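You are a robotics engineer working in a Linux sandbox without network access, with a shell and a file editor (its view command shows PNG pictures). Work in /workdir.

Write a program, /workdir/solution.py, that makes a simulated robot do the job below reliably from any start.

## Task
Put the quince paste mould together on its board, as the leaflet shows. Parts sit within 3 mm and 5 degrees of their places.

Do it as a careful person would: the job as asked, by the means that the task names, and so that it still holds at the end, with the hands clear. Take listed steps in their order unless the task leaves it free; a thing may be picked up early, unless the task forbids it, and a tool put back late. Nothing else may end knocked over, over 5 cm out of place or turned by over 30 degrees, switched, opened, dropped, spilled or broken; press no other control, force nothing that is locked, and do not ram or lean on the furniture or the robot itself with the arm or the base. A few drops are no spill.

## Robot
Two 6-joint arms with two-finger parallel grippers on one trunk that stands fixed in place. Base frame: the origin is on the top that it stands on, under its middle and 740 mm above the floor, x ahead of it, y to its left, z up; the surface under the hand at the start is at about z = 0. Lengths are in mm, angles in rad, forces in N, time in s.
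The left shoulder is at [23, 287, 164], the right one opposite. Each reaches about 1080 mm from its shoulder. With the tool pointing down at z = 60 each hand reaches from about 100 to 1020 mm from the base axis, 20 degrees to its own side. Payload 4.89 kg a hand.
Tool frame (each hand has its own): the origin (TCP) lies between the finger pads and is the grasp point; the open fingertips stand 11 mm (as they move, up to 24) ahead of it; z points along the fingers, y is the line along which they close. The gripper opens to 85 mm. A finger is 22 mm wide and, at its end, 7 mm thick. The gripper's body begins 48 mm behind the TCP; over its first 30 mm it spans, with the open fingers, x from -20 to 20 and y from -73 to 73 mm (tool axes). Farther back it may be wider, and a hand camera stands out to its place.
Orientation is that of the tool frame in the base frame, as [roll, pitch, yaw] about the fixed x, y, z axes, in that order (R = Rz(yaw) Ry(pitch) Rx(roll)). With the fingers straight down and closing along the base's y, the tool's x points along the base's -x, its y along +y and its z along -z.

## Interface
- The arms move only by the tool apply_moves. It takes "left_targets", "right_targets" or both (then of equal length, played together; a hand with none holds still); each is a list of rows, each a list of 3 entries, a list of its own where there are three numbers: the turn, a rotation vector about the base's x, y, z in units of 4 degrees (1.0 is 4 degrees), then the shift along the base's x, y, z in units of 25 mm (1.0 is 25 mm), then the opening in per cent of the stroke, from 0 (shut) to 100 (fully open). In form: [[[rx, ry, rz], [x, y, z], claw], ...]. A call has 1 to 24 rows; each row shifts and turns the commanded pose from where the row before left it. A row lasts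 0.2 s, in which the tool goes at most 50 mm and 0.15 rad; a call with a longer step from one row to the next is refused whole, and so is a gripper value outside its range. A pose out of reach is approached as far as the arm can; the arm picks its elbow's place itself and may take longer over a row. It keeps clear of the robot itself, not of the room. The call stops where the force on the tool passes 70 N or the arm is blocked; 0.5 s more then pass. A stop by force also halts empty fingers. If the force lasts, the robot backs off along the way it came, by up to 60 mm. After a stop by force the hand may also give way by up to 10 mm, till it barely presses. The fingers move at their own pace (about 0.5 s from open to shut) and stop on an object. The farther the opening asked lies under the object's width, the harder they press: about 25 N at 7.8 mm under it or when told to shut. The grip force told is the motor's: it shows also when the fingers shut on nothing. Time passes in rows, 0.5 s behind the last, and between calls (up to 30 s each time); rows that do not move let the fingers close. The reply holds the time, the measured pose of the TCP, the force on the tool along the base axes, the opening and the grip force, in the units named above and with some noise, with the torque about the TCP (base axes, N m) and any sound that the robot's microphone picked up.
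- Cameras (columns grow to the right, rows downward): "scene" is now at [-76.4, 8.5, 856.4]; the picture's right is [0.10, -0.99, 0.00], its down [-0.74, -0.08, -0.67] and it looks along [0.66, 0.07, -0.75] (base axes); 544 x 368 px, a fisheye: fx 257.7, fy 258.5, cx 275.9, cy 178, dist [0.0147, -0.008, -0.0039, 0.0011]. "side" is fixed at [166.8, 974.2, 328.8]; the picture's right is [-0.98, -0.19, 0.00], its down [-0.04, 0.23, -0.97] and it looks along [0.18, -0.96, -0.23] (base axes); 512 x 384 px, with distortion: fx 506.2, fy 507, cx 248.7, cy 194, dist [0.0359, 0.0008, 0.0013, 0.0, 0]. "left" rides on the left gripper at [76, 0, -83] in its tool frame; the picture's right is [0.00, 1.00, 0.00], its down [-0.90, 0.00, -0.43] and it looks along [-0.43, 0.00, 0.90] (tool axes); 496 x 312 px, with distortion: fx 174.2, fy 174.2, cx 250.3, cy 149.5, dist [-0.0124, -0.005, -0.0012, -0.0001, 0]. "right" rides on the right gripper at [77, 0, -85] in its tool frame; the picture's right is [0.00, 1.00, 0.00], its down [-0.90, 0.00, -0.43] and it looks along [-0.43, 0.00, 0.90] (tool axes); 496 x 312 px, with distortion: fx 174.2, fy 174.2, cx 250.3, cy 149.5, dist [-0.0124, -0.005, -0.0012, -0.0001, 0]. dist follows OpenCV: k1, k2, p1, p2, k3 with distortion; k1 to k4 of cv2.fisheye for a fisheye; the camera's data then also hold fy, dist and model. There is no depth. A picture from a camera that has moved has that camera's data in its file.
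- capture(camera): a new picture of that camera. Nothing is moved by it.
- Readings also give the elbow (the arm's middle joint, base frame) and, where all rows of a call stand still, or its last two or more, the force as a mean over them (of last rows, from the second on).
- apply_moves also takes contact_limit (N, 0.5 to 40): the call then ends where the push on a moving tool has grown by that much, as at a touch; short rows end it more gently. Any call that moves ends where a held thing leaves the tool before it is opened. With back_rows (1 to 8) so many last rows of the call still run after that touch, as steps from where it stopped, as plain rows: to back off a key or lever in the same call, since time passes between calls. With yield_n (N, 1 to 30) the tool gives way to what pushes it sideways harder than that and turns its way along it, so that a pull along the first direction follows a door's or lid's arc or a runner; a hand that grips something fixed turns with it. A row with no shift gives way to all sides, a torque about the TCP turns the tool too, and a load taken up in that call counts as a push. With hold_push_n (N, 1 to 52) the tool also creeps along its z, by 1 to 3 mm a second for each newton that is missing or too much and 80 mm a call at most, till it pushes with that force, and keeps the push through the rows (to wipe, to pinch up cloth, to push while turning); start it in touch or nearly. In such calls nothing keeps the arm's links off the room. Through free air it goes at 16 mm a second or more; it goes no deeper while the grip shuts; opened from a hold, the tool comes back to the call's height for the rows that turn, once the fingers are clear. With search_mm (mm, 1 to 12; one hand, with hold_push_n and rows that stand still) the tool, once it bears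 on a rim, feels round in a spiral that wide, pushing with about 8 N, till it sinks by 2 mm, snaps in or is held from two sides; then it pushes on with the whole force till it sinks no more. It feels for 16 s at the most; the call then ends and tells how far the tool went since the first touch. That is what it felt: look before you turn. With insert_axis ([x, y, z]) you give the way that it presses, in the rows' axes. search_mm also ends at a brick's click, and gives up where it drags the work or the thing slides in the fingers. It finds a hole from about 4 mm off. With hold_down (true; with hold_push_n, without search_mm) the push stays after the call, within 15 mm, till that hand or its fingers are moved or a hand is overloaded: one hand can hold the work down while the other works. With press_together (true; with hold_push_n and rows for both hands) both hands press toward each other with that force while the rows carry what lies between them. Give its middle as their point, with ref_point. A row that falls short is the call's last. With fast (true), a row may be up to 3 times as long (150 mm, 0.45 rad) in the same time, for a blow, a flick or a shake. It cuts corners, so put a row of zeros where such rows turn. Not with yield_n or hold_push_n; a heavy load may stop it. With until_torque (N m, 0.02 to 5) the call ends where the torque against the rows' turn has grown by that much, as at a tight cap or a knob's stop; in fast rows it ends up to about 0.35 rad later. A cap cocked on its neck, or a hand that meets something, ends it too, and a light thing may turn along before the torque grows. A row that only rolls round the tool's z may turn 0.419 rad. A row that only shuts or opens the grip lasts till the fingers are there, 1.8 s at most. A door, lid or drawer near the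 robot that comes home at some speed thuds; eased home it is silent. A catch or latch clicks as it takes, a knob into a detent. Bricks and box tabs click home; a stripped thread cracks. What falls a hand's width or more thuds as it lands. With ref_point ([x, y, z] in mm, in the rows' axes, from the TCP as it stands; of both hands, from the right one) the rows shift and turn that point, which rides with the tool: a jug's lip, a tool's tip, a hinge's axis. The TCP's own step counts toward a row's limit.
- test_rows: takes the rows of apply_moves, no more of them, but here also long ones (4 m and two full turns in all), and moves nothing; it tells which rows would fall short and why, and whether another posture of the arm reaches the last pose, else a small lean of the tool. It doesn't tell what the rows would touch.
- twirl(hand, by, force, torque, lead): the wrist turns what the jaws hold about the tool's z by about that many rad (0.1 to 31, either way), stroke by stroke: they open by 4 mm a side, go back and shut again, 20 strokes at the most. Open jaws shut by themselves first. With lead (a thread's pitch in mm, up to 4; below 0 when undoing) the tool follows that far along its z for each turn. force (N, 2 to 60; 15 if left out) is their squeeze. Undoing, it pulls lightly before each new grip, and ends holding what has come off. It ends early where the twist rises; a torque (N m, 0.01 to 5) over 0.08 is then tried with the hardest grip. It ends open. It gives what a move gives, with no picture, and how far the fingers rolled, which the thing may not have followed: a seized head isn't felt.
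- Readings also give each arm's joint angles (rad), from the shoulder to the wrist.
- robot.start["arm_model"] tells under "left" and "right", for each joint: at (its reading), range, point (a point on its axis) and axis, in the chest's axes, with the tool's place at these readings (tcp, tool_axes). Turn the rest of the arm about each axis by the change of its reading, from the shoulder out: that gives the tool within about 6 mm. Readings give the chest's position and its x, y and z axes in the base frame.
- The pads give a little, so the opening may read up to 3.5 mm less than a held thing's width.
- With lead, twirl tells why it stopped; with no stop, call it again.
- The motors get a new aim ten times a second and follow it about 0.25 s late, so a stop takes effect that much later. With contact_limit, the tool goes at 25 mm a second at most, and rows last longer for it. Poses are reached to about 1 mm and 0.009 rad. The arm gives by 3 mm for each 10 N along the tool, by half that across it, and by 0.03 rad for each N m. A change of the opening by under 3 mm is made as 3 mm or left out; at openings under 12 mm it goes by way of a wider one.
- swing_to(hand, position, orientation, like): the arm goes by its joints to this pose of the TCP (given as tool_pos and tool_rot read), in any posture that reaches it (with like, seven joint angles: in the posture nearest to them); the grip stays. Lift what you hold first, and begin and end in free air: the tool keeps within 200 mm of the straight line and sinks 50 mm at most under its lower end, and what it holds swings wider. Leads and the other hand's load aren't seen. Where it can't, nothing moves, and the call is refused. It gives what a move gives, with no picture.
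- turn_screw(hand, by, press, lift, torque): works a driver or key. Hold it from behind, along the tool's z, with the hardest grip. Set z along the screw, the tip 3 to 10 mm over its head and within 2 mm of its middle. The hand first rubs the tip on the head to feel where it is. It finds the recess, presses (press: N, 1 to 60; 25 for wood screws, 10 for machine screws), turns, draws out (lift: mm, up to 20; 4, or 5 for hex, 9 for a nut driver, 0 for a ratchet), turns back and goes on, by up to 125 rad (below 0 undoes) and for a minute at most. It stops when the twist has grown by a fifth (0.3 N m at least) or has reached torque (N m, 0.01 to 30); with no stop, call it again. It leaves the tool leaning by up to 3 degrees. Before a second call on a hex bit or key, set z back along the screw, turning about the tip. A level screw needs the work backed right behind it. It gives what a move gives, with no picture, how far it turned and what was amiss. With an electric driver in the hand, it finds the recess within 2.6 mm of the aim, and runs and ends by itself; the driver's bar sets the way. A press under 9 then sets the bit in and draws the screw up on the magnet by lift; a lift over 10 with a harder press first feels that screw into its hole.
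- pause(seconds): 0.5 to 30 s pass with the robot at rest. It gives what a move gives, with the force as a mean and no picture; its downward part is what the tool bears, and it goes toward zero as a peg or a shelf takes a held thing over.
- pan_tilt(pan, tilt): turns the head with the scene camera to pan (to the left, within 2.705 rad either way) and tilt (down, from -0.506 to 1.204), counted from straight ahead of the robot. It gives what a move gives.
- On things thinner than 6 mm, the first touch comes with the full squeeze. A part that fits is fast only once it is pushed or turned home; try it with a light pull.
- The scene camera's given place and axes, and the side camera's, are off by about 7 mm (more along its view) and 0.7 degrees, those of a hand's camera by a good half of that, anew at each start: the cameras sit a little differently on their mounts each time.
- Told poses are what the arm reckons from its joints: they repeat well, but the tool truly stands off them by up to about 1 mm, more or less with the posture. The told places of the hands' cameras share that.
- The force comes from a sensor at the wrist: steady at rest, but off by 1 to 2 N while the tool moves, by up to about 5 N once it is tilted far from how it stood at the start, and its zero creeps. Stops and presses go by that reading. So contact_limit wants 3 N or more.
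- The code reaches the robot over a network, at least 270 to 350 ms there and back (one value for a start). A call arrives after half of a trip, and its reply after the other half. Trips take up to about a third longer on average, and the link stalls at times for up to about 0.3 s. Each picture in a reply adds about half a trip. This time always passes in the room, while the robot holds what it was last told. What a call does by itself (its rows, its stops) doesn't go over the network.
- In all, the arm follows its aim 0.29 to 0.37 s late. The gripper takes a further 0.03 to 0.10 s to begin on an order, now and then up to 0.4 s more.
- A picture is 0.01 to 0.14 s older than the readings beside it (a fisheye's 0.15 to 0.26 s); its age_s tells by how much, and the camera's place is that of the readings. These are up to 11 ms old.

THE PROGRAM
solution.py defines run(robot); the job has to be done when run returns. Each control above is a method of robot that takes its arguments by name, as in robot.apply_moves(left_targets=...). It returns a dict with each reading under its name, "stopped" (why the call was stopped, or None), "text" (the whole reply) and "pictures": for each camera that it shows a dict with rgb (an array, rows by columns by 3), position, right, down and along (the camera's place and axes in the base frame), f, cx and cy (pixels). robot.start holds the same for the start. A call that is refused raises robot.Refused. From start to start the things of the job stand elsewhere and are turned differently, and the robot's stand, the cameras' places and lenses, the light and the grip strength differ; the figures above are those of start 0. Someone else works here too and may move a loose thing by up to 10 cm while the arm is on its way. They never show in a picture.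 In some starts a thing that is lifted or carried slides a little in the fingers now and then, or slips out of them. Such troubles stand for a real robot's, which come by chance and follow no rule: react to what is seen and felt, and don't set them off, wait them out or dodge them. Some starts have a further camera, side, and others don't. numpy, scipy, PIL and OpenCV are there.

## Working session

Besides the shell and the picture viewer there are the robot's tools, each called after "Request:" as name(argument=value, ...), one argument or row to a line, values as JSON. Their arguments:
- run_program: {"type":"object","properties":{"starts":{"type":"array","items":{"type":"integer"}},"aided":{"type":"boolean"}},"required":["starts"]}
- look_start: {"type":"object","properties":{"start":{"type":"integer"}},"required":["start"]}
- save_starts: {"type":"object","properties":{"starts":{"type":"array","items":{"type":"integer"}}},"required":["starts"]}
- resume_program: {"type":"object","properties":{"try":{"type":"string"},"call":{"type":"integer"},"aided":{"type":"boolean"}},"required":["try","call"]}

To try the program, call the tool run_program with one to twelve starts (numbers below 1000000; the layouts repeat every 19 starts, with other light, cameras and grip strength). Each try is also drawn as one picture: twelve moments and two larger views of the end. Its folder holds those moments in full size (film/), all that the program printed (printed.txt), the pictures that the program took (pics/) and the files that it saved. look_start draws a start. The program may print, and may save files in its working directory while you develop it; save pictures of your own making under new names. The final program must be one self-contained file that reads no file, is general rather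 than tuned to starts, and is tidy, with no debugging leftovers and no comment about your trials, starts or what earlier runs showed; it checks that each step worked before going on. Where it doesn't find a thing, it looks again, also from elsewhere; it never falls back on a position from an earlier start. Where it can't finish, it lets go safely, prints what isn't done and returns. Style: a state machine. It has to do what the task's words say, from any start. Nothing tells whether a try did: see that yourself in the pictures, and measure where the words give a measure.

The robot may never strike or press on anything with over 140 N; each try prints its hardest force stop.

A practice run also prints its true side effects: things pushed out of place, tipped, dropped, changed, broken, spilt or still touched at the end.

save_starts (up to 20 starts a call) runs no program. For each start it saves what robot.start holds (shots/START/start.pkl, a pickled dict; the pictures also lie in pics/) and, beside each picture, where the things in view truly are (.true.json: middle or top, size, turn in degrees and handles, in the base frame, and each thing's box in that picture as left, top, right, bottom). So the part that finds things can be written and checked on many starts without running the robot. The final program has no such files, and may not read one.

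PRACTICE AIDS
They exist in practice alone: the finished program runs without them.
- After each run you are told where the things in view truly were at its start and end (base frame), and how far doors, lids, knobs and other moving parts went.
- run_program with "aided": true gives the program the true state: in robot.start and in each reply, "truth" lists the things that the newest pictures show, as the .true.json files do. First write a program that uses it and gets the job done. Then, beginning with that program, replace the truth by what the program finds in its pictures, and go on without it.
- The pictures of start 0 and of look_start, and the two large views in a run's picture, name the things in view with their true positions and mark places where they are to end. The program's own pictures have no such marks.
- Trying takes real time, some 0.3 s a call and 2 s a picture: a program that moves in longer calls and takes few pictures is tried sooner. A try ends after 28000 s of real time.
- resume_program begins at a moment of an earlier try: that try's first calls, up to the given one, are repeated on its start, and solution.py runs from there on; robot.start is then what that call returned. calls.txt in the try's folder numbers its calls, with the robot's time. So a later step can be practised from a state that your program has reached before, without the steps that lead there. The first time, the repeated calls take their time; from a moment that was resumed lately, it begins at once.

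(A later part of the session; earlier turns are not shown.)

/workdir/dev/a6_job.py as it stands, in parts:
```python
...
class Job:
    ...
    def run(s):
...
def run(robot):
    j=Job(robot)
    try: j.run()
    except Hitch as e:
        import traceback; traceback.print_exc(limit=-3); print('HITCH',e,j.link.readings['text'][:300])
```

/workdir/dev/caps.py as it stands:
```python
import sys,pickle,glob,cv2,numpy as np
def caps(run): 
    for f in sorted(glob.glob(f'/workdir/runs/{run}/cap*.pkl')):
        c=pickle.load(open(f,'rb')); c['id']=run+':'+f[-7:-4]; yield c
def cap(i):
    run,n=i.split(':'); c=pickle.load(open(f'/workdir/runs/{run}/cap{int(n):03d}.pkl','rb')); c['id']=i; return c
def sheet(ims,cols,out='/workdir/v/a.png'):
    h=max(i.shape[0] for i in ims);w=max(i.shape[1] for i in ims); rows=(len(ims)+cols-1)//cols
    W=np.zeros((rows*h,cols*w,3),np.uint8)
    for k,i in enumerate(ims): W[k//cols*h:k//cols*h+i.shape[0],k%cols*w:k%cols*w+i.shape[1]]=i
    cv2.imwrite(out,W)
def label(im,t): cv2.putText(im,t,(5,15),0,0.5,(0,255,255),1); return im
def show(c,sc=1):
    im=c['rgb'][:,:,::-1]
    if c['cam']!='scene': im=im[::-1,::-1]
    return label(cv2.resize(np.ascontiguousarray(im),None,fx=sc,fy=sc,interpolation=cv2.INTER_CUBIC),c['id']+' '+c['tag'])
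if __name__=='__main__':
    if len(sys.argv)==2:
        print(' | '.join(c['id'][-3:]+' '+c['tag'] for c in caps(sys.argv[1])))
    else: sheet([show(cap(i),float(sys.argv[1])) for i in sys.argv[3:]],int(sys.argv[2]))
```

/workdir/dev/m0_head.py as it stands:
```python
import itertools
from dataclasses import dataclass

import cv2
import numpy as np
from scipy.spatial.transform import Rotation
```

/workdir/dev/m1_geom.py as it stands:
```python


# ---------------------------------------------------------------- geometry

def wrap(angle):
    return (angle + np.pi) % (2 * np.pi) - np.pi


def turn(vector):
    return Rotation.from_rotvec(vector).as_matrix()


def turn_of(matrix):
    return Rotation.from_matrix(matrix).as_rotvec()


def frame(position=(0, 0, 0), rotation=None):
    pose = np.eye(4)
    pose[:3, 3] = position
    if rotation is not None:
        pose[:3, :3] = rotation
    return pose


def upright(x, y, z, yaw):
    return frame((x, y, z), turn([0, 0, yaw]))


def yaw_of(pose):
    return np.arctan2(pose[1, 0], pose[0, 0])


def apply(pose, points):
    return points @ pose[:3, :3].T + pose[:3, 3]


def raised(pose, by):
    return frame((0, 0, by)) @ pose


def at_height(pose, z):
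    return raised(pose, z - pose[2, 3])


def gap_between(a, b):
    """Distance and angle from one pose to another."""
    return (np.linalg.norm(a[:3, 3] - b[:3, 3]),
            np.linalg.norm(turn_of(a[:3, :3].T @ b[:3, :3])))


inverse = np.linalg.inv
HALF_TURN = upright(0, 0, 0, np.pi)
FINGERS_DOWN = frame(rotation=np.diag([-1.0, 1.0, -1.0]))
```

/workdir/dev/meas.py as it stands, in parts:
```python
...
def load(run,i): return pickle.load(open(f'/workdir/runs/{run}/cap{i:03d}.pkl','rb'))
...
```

View /workdir/v/a.png

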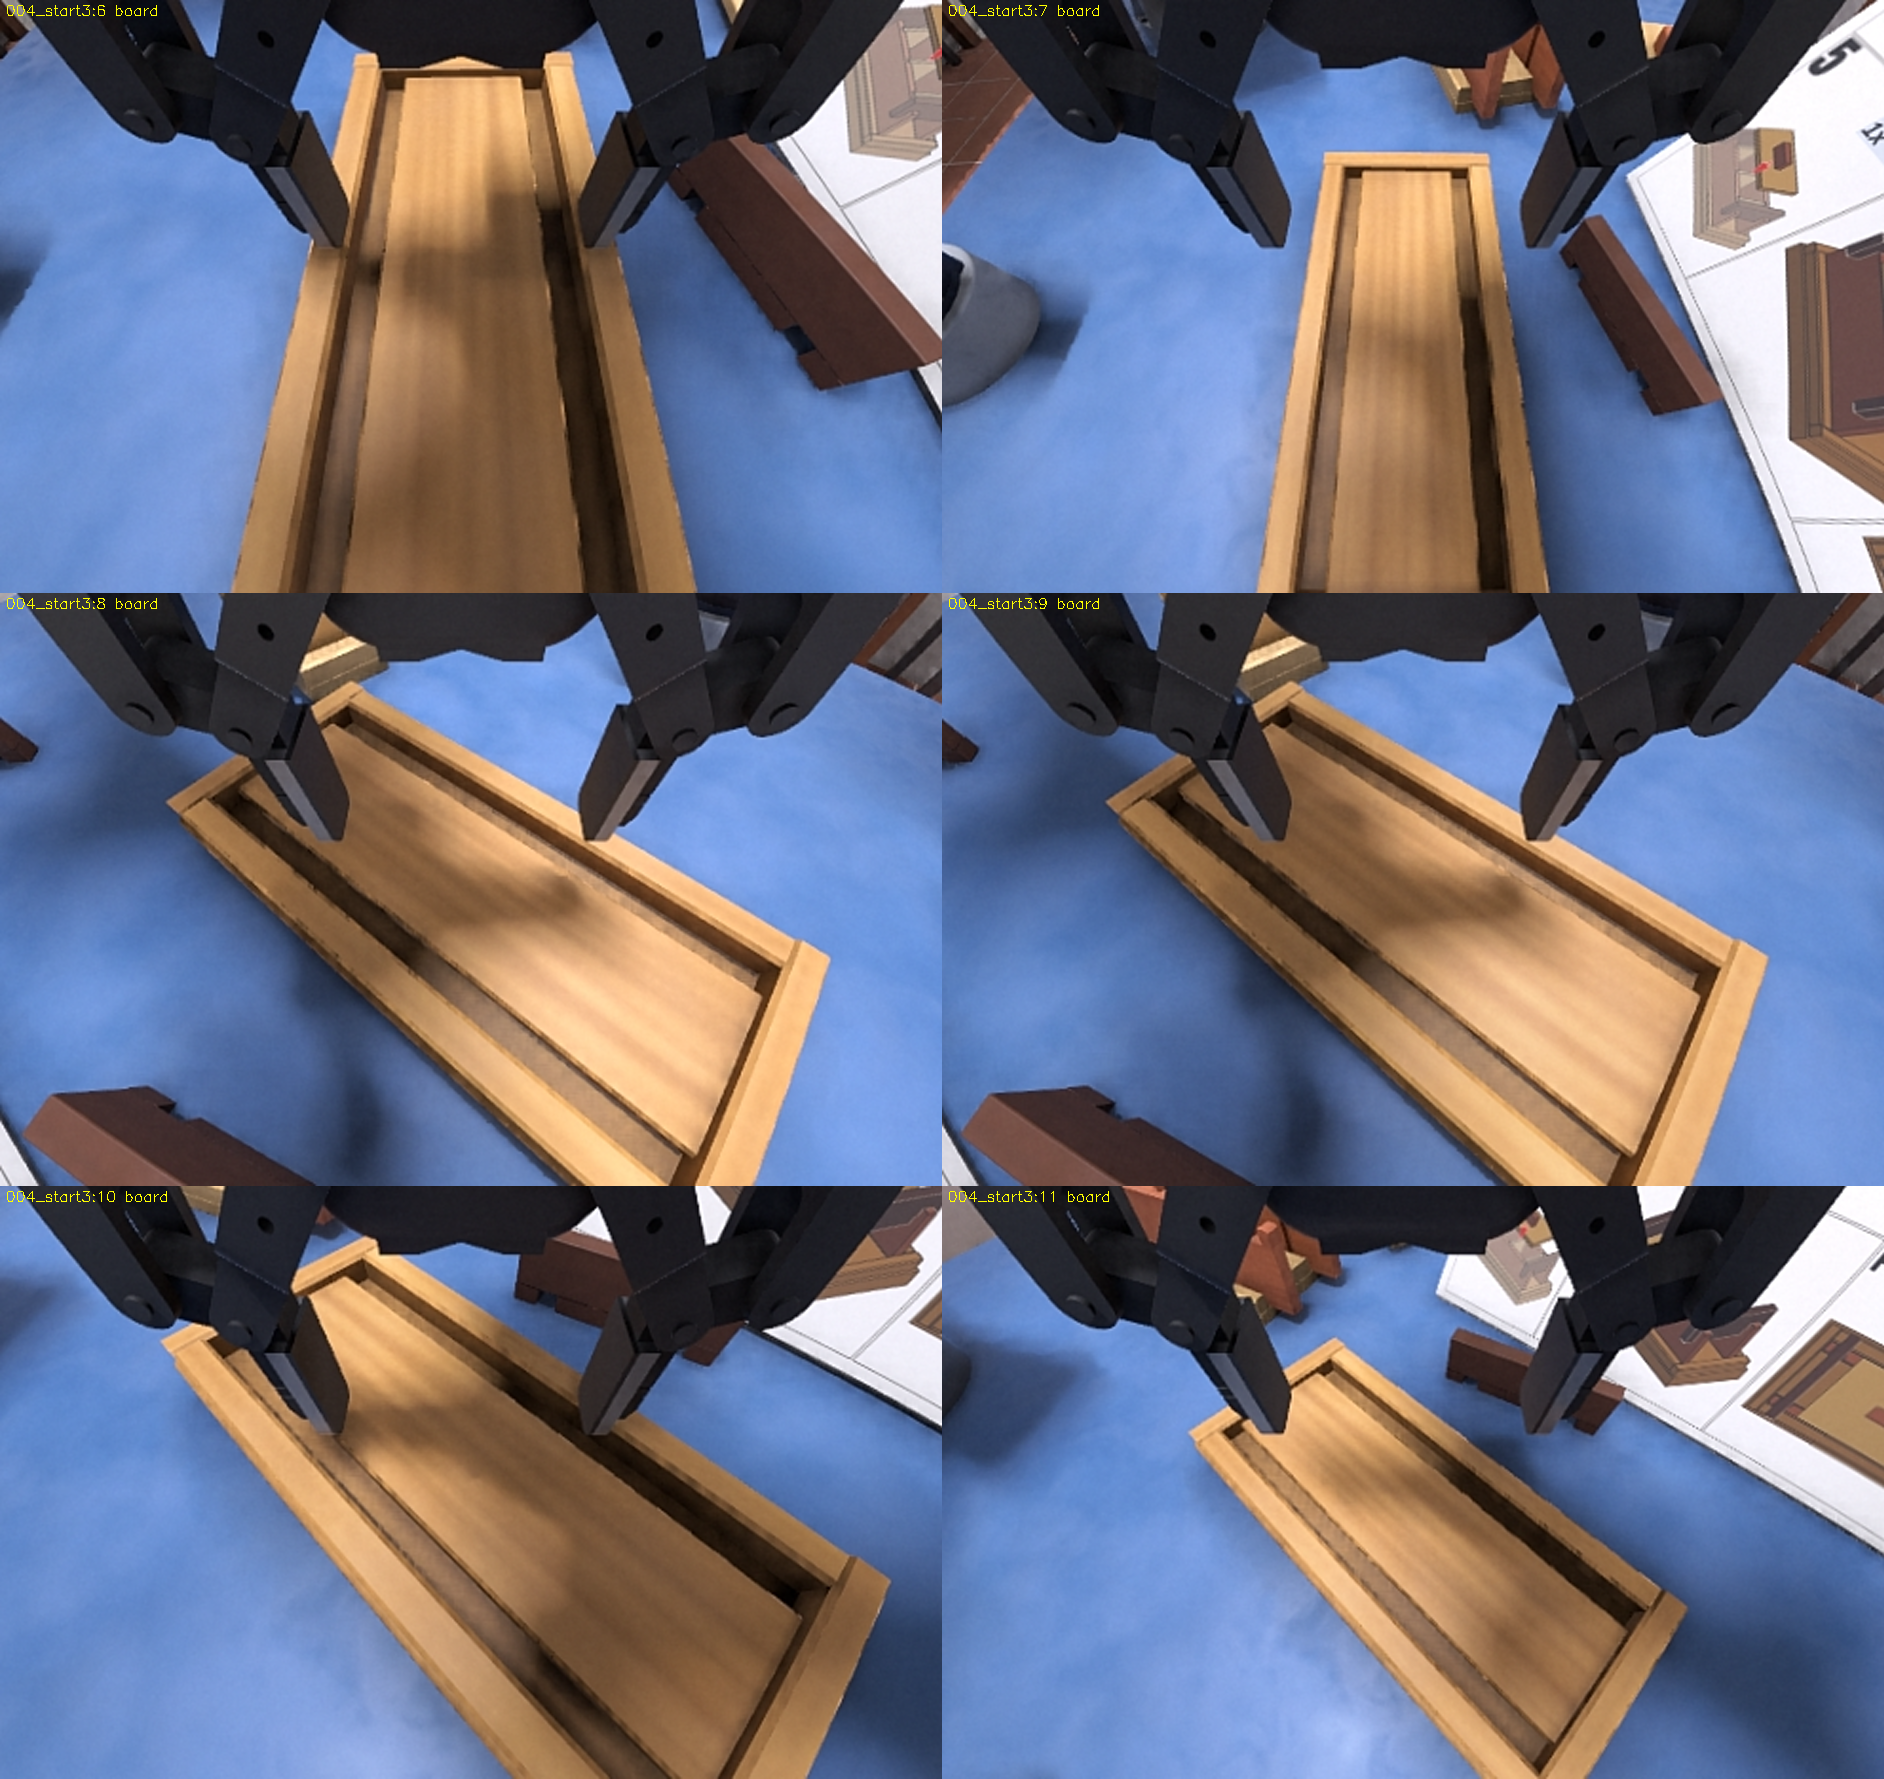

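```bash
cd /workdir; python3 dev/caps.py 2 2 004_start3:0 004_start3:1 004_start3:2 004_start3:3
```

```text
(no output)
```

View /workdir/v/a.png

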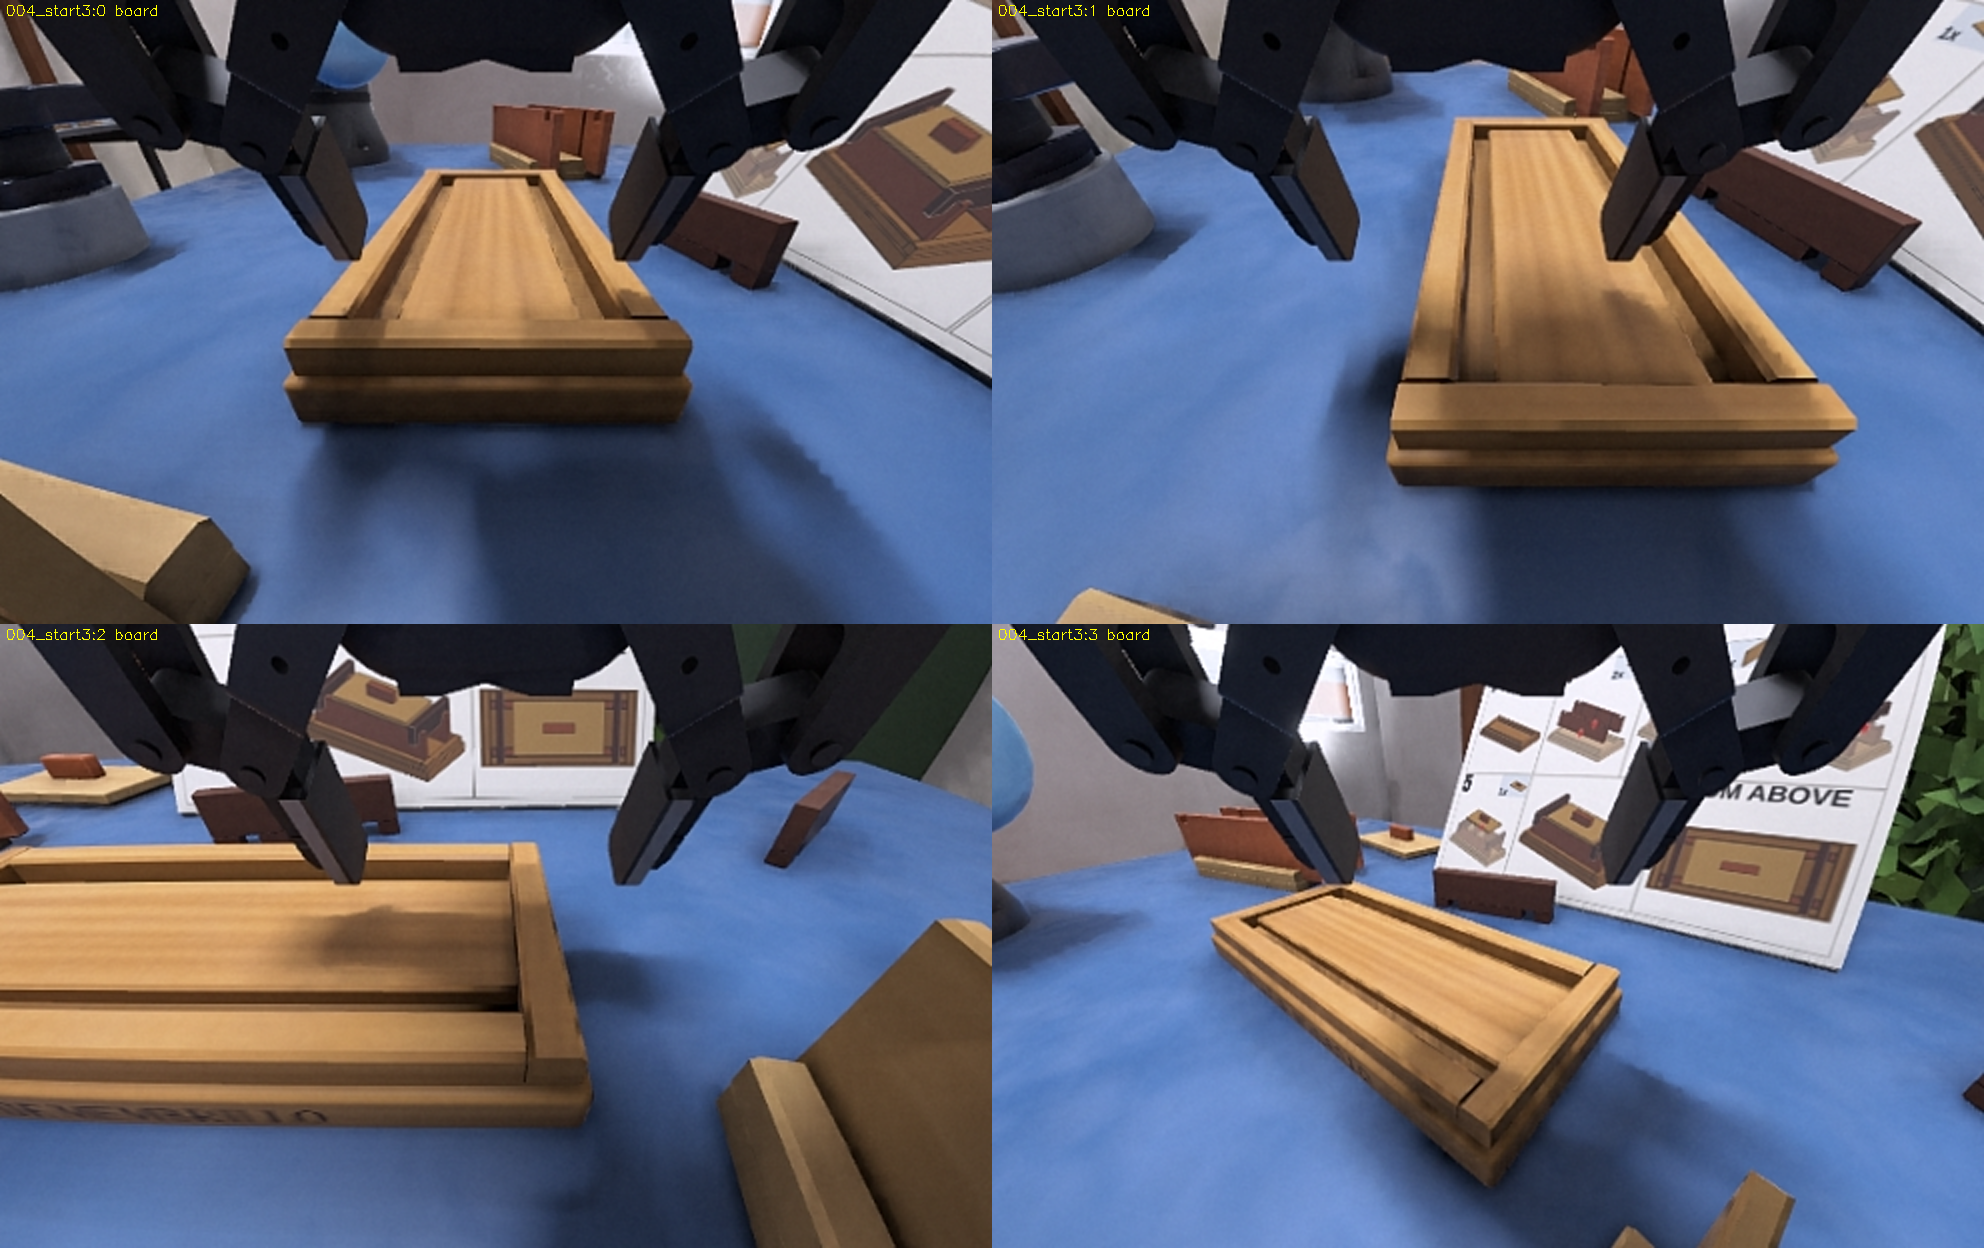

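```bash
cd /workdir/dev; cat > m2_parts.py <<'E'


# ---------------------------------------------------------------- the kit

def block(x, y, z, rounding=1.0):
    """A box; a single number stands for a span centred on zero."""
    spans = [(-span / 2, span / 2) if np.isscalar(span) else span for span in (x, y, z)]
    return np.array([min(span) for span in spans] + [max(span) for span in spans] + [rounding], float)


def pair(middle, width):
    return [(sign * middle - width / 2, sign * middle + width / 2) for sign in (1, -1)]


def between(*ends):
    return list(zip(ends[::2], ends[1::2]))


class Shape:
    """A union of rounded boxes, with sample points on its edges and faces."""

    def __init__(self, *groups):
        rows = [(wood, box) for wood, boxes in groups for box in boxes]
        self.woods = np.array([wood for wood, _ in rows])
        self.boxes = np.array([box for _, box in rows])
        self.low, self.high = self.boxes[:, :3], self.boxes[:, 3:6]
        self.middle = (self.low.min(0) + self.high.max(0)) / 2
        self.size = self.high.max(0) - self.low.min(0)
        self.edges = self.sample_edges()
        self.faces = self.sample_faces()

    def contains(self, points):
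        return ((points[:, None] > self.low) & (points[:, None] < self.high)).all(-1).any(-1)

    def sample_edges(self, spacing=5.0):
        """Rows of: point, direction, the normals of both faces, rounding, wood."""
        axes, rows = np.eye(3), []
        for box, wood in zip(self.boxes, self.woods):
            middle, half = (box[:3] + box[3:6]) / 2, (box[3:6] - box[:3]) / 2
            for k, i, j in itertools.product(range(3), (1, -1), (1, -1)):
                along, a, b = axes[k], i * axes[k - 2], j * axes[k - 1]
                count = int(2 * half[k] / spacing)
                steps = (np.arange(count) - (count - 1) / 2) * spacing
                points = middle + (a + b) * half + steps[:, None] * along
                filled = sum(self.contains(points + 0.2 * way) for way in (a + b, a - b, b - a))
                rows += [[*point, *along, *a, *b, box[6], wood] for point in points[filled == 0]]
        return np.array(rows)

    def sample_faces(self, count=260):
        """Rows of: point, normal, area, wood."""
        axes, rows = np.eye(3), []
        spacing = np.sqrt(2 * self.size @ np.roll(self.size, 1) / count)
        for box, wood in zip(self.boxes, self.woods):
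            middle, size = (box[:3] + box[3:6]) / 2, box[3:6] - box[:3]
            for k, sign in itertools.product(range(3), (1, -1)):
                counts = np.where(axes[k], 1, np.maximum(np.round(size / spacing), 1)).astype(int)
                grid = np.array(list(itertools.product(*[(np.arange(n) + 0.5) / n - 0.5 for n in counts])))
                points = middle + (grid + sign * axes[k] / 2) * size
                area = size.prod() / size[k] / len(points)
                rows += [[*point, *(sign * axes[k]), area, wood]
                         for point in points[~self.contains(points + 0.2 * sign * axes[k])]]
        return np.array(rows)

    def blocks(self, points, eye):
        """Which of the points the shape hides from the eye."""
        ray = eye - points
        ray = np.where(np.abs(ray) < 1e-9, 1e-9, ray)[:, None]
        a, b = (self.low - points[:, None]) / ray, (self.high - points[:, None]) / ray
        enter, leave = np.minimum(a, b).max(-1), np.maximum(a, b).min(-1)
        return ((enter < leave) & (leave > 0) & (enter < 1)).any(-1)


TABLE, PALE, RED, DARK, PAPER = range(5)
SHAPES = dict(
    board=Shape((PALE, [block(300, 136, (0, 20), 3), block(258, 69, (20, 28))]
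                 + [block(264, y, (20, 34), 3) for y in pair(57.5, 18)]
                 + [block(x, 134, (20, 34), 3) for x in pair(140, 16)])),
    side=Shape((RED, [block(260, 12, (0, 8)), block(209, (-1, 6), (8, 70))]
                + [block(x, (-6, -1), (8, 70)) for x in pair(40, 71) + pair(94.5, 20)]
                + [block(x, 12, (8, 58)) for x in pair(112, 15)]
                + [block(x, 12, (8, 70)) for x in pair(124.75, 10.5)])),
    wall=Shape((PALE, [block(80, 8, (0, 61))])),
    bar=Shape((DARK, [block(128, 14, (12, 42)), block(69, 14, (0, 12))]
               + [block(x, 14, (0, 12)) for x in pair(56, 16)])),
    lid=Shape((PALE, [block(176, 95, (6, 14))] + [block(x, 69, (0, 6)) for x in pair(40, 69)]),
              (RED, [block(54, 16, (14, 38), 3)])),
    long_rack=Shape((PALE, [block(200, 104, (0, 12)), block(200, 50, (12, 26))]
                     + [block(200, y, (12, 26)) for y in pair(45.5, 13)])),
    short_rack=Shape((PALE, [block(70, 140, (0, 12))]
                      + [block(70, y, (12, 26)) for y in pair(25, 40) + pair(62.5, 15)])),
    leaflet=Shape((PAPER, [block(420, 4, (0, 297))])))
LEAFLET_LEAN = np.radians(27)


@dataclass(eq=False)
class Thing:
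    kind: str
    pose: np.ndarray

    @property
    def shape(self):
        return SHAPES[self.kind]
E
cat > m3_vision.py <<'E'


# ---------------------------------------------------------------- seeing

def finger_tips(opening):
    """How far the fingertips stand ahead of the TCP."""
    return np.sqrt(57.15 ** 2 - (opening / 2 - 5.1) ** 2) - 32.7


def nudged(pose, step):
    """A pose shifted and turned by six numbers in its own axes."""
    return pose @ frame(step[:3], turn(step[3:]))


class View:
    """A picture with its camera."""

    def __init__(self, picture, mount=np.eye(4), tool=None, opening=None):
        self.rgb = picture['rgb'].astype(np.float32)
        self.lens = {key: picture.get(key) for key in ('f', 'fy', 'cx', 'cy', 'dist', 'model')}
        axes = np.array([picture['right'], picture['down'], picture['along']]).T
        self.told = frame(picture['position'], Rotation.from_matrix(axes).as_matrix())
        self.pose = self.told @ mount
        self.open = np.pad(np.ones(np.array(self.rgb.shape[:2]) - 6, np.uint8), 3)
        if tool is not None:
            self.mask_hand(tool, opening)

    @property
    def eye(self):
        return self.pose[:3, 3]

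    def project(self, points, pose=None):
        pose = self.pose if pose is None else pose
        local = (points - pose[:3, 3]) @ pose[:3, :3]
        depth = np.maximum(local[..., 2], 1.0)
        x, y = local[..., 0] / depth, local[..., 1] / depth
        lens, r2 = self.lens, x * x + y * y
        if lens['model'] == 'fisheye':
            radius = np.sqrt(r2) + 1e-9
            angle = np.arctan(radius)
            scale = angle * np.polyval([*lens['dist'][::-1], 1], angle ** 2) / radius
            x, y = x * scale, y * scale
        else:
            k1, k2, p1, p2, k3 = lens['dist']
            scale = np.polyval([k3, k2, k1, 1], np.minimum(r2, 3.5))
            x, y = (x * scale + 2 * p1 * x * y + p2 * (r2 + 2 * x * x),
                    y * scale + 2 * p2 * x * y + p1 * (r2 + 2 * y * y))
        return np.stack([lens['f'] * x + lens['cx'], lens['fy'] * y + lens['cy']], -1)

    def paint(self, canvas, corners, value, margin=0):
        """Fills the outline of a convex body."""
        outline = cv2.convexHull(np.clip(self.project(corners) * 8, -1e5, 1e5).astype(np.int32))
        cv2.fillConvexPoly(canvas, outline, value, shift=3)
        if margin:
            cv2.polylines(canvas, [outline], True, value, 2 * margin, shift=3)

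    def mask_hand(self, tool, opening):
        half, tips = opening / 2, finger_tips(opening)
        pieces = [(11, [(half, tips), (half + 7, tips), (half + 14, tips - 6), (half + 14, tips - 42), (half, tips - 42)]),
                  (19, [(half + 2, tips - 41), (half + 33, tips - 44), (76, tips - 85), (4, -72)]),
                  (19, [(0, -49), (28, -49), (42, -75), (0, -75)])]
        for (depth, outline), sign in itertools.product(pieces, (1, -1)):
            corners = np.array([(x, sign * y, z) for y, z in outline for x in (-depth, depth)])
            self.paint(self.open, apply(tool, corners), 0, margin=3)

    @staticmethod
    def sample(image, pixels, method=cv2.INTER_LINEAR):
        flat = pixels.reshape(len(pixels), -1, 2).astype(np.float32)
        return cv2.remap(image, flat, None, method).reshape(pixels.shape[:-1] + image.shape[2:])

    def shows(self, points, things):
        """Which of the points are in the picture, hidden neither by the hand nor by the things."""
        shown = self.sample(self.open, self.project(points), cv2.INTER_NEAREST) > 0
        for thing in things:
            into = inverse(thing.pose)
            shown[shown] = ~thing.shape.blocks(apply(into, points[shown]), apply(into, self.eye))
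        return shown

    def outline(self, thing, others):
        """The thing's visible edges: points in its own frame, normals in the picture, edge rows."""
        edges = thing.shape.edges
        corner, along, a, b, rounding = np.split(edges[:, :13], (3, 6, 9, 12), axis=1)
        ray = apply(inverse(thing.pose), self.eye) - corner
        across = np.cross(along, ray)
        across /= np.linalg.norm(across, axis=1, keepdims=True)
        facing = np.stack([(a * ray).sum(1), (b * ray).sum(1)]) / np.linalg.norm(ray, axis=1)
        rim = (facing.max(0) > 0) & (facing.min(0) < 0.02)
        crease = facing.min(0) > 0.2
        across *= np.sign((across * (a + b)).sum(1, keepdims=True))
        points = corner + rounding * (np.where(rim[:, None], across, (a + b) / np.sqrt(2)) - a - b)
        ahead = self.project(apply(thing.pose, points + along)) - self.project(apply(thing.pose, points))
        out = self.project(apply(thing.pose, points + across)) - self.project(apply(thing.pose, points))
        normals = ahead[:, ::-1] * (1, -1)
        normals *= np.sign((normals * out).sum(1, keepdims=True)) / (np.linalg.norm(normals, axis=1, keepdims=True) + 1e-9)
        keep = (rim | crease) & self.shows(apply(thing.pose, corner + 0.3 * (a + b)), [thing, *others])
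        return points[keep], normals[keep], rim[keep], edges[keep]

    def find_edges(self, pixels, normals, reach):
        """The nearest strong edge along each normal: its offset in pixels and its strength."""
        offsets = np.arange(-reach - 1.5, reach + 1.6, 0.5)
        tangents = normals[:, ::-1] * (1, -1)
        grid = (pixels[:, None, None] + offsets[:, None, None] * normals[:, None, None]
                + np.array([-1.5, 0, 1.5])[:, None] * tangents[:, None, None])
        profile = self.sample(self.rgb, grid, cv2.INTER_CUBIC).mean(2)
        slope = np.linalg.norm(profile[:, 3:] - profile[:, :-3], axis=-1)
        places = offsets[:-3] + 0.75
        left, middle, right = slope[:, :-2], slope[:, 1:-1], slope[:, 2:]
        merit = middle * ((middle >= left) & (middle > right)) * np.exp(-(places[1:-1] / reach) ** 2)
        rows, best = np.arange(len(pixels)), merit.argmax(1)
        left, middle, right = left[rows, best], middle[rows, best], right[rows, best]
        offset = places[1:-1][best] + 0.25 * (right - left) / np.maximum(2 * middle - left - right, 1e-6)
        brightness = np.linalg.norm(profile[rows, best + 2], axis=-1) + 30
        return offset, np.where(merit[rows, best] > 0, middle / brightness, 0)


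def align(thing, views, others, spread, reaches=(4, 3, 2, 2, 1.5), mount_spread=(0,) * 6):
    """Moves a thing, and with mount_spread the camera on its mount, till its edges lie on those
    in the pictures. Spreads tell how far each of the six numbers of a pose may be off."""
    spread = np.concatenate([spread, mount_spread])
    free = np.flatnonzero(spread)
    start, cameras = thing.pose, [view.pose for view in views]
    state = np.zeros(12)

    def pixels_of(view, camera, points, state):
        return view.project(apply(nudged(start, state[:6]), points), nudged(camera, state[6:]))

    for reach in reaches:
        slopes, offsets, strengths = [], [], []
        for view, camera in zip(views, cameras):
            points, normals, rim, _ = view.outline(thing, others)
            if len(points):
                pixels = pixels_of(view, camera, points, state)
                offset, strength = view.find_edges(pixels, normals, reach)
                moved = [pixels_of(view, camera, points, state + 1e-3 * spread * (np.arange(12) == k)) for k in free]
                slopes.append(((np.array(moved) - pixels) * normals).sum(-1).T * 1e3)
                offsets.append(offset)
                strengths.append(np.clip(strength / 0.25, 0, 1) ** 2 * np.where(rim, 1, 0.3))
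        if not slopes:
            return
        slopes, offsets, strengths = np.vstack(slopes), np.concatenate(offsets), np.concatenate(strengths)
        step = np.zeros(len(free))
        for scale in (reach, reach / 2, reach / 3, reach / 4):
            weights = strengths / (1 + ((offsets - slopes @ step) / scale) ** 2)
            step = np.linalg.solve(slopes.T @ (slopes * weights[:, None]) + np.eye(len(free)),
                                   slopes.T @ (weights * offsets) - state[free] / spread[free])
        state[free] += step * spread[free]
        thing.pose = nudged(start, state[:6])
        for view, camera in zip(views, cameras):
            view.pose = nudged(camera, state[6:])
E
cat > vt.py <<'E'
import sys,os,time
exec(''.join(open('/workdir/dev/'+f).read() for f in ('m0_head.py','m1_geom.py','m2_parts.py','m3_vision.py')),globals())
from caps import *
NAMES={'mould side':'side','cross wall':'wall','dark tie bar':'bar','mould lid':'lid','mould board':'board','leaflet':'leaflet','long rack':'long_rack','short rack':'short_rack'}
def tool(c,h=None):
    h=h or c['cam']; return frame(c[h+'_tool_pos'],Rotation.from_euler('xyz',c[h+'_tool_rot']).as_matrix())
def view(c,mount=np.eye(4)):
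    return View(c,mount,tool(c),c[c['cam']+'_width']) if c['cam'] in('left','right') else View(c,mount)
def truth(c):
    out=[]
    for x in c['truth']:
        if x['name'] in NAMES:
            p=upright(*x['centre'][:2],x['foot_top_z'][0],np.radians(x['yaw']))
            if x['name']=='leaflet': p=p@frame((0,-94,0),turn([-LEAFLET_LEAN,0,0]))
            th=Thing(NAMES[x['name']],p); th.raw=x; out.append(th)
    return out
import json
LAY=json.load(open('/workdir/dev/layouts.json'))
def board_truth(run):
    n=int(run.split('start')[1])%19
    for t in LAY[str(n)]:
        if t[0]=='mould board': return upright(t[1],t[2],0,-np.pi/2)
    return {10:upright(260,50,0,-np.pi/2)}.get(n)
def draw(v,things,sc=2,others=(),flip=True,text='',mask=True,crop=None):
    im=cv2.resize(np.ascontiguousarray(v.rgb[:,:,::-1]).astype(np.uint8),None,fx=sc,fy=sc,interpolation=cv2.INTER_CUBIC)
    im=(255*(im/255.)**.75).astype(np.uint8)
    if mask:
        m=cv2.resize(v.open,None,fx=sc,fy=sc,interpolation=cv2.INTER_NEAREST); im[(m==0)]=im[m==0]//2+np.uint8([0,40,0])
    for t in things:
        o=v.outline(t,[x for x in list(things)+list(others) if x is not t])
        if not len(o[0]): continue
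        for p,r in zip((v.project(apply(t.pose,o[0]))+.5)*sc-.5,o[2]): cv2.circle(im,tuple(np.round(p*8).astype(int)),8,(0,255,0) if r else (255,0,255),-1,cv2.LINE_AA,3)
    if crop: im=im[crop[1]*sc:crop[3]*sc,crop[0]*sc:crop[2]*sc]
    if flip and v.rgb.shape[1]==496: im=im[::-1,::-1]
    return label(np.ascontiguousarray(im),text)
MS=(4,4,4,.008,.008,.008)
np.set_printoptions(precision=2,suppress=True,linewidth=170)
def six(T): return np.r_[T[:3,3],np.degrees(turn_of(T[:3,:3]))]
E
cat > t1.py <<'E'
from vt import *
cs=[cap(f'004_start3:{i}') for i in range(12)]
vs=[view(c) for c in cs]; b=Thing('board',board_truth('004_start3'))
t=time.time()
align(b,vs,[],(3,3,0,0,0,.02),reaches=(10,8,6,4,3,2,2,1.5),mount_spread=MS)
print(time.time()-t,six(b.pose),six(inverse(vs[0].told)@vs[0].pose))
sheet([draw(vs[i],[b]) for i in (0,2,4,6)],2)
E
python3 t1.py
```

```text
0.4849584102630615 [308.75  -0.28   0.     0.     0.   -89.8 ] [ 0.47 -0.1  -2.91  0.07 -0.27 -0.2 ]
```

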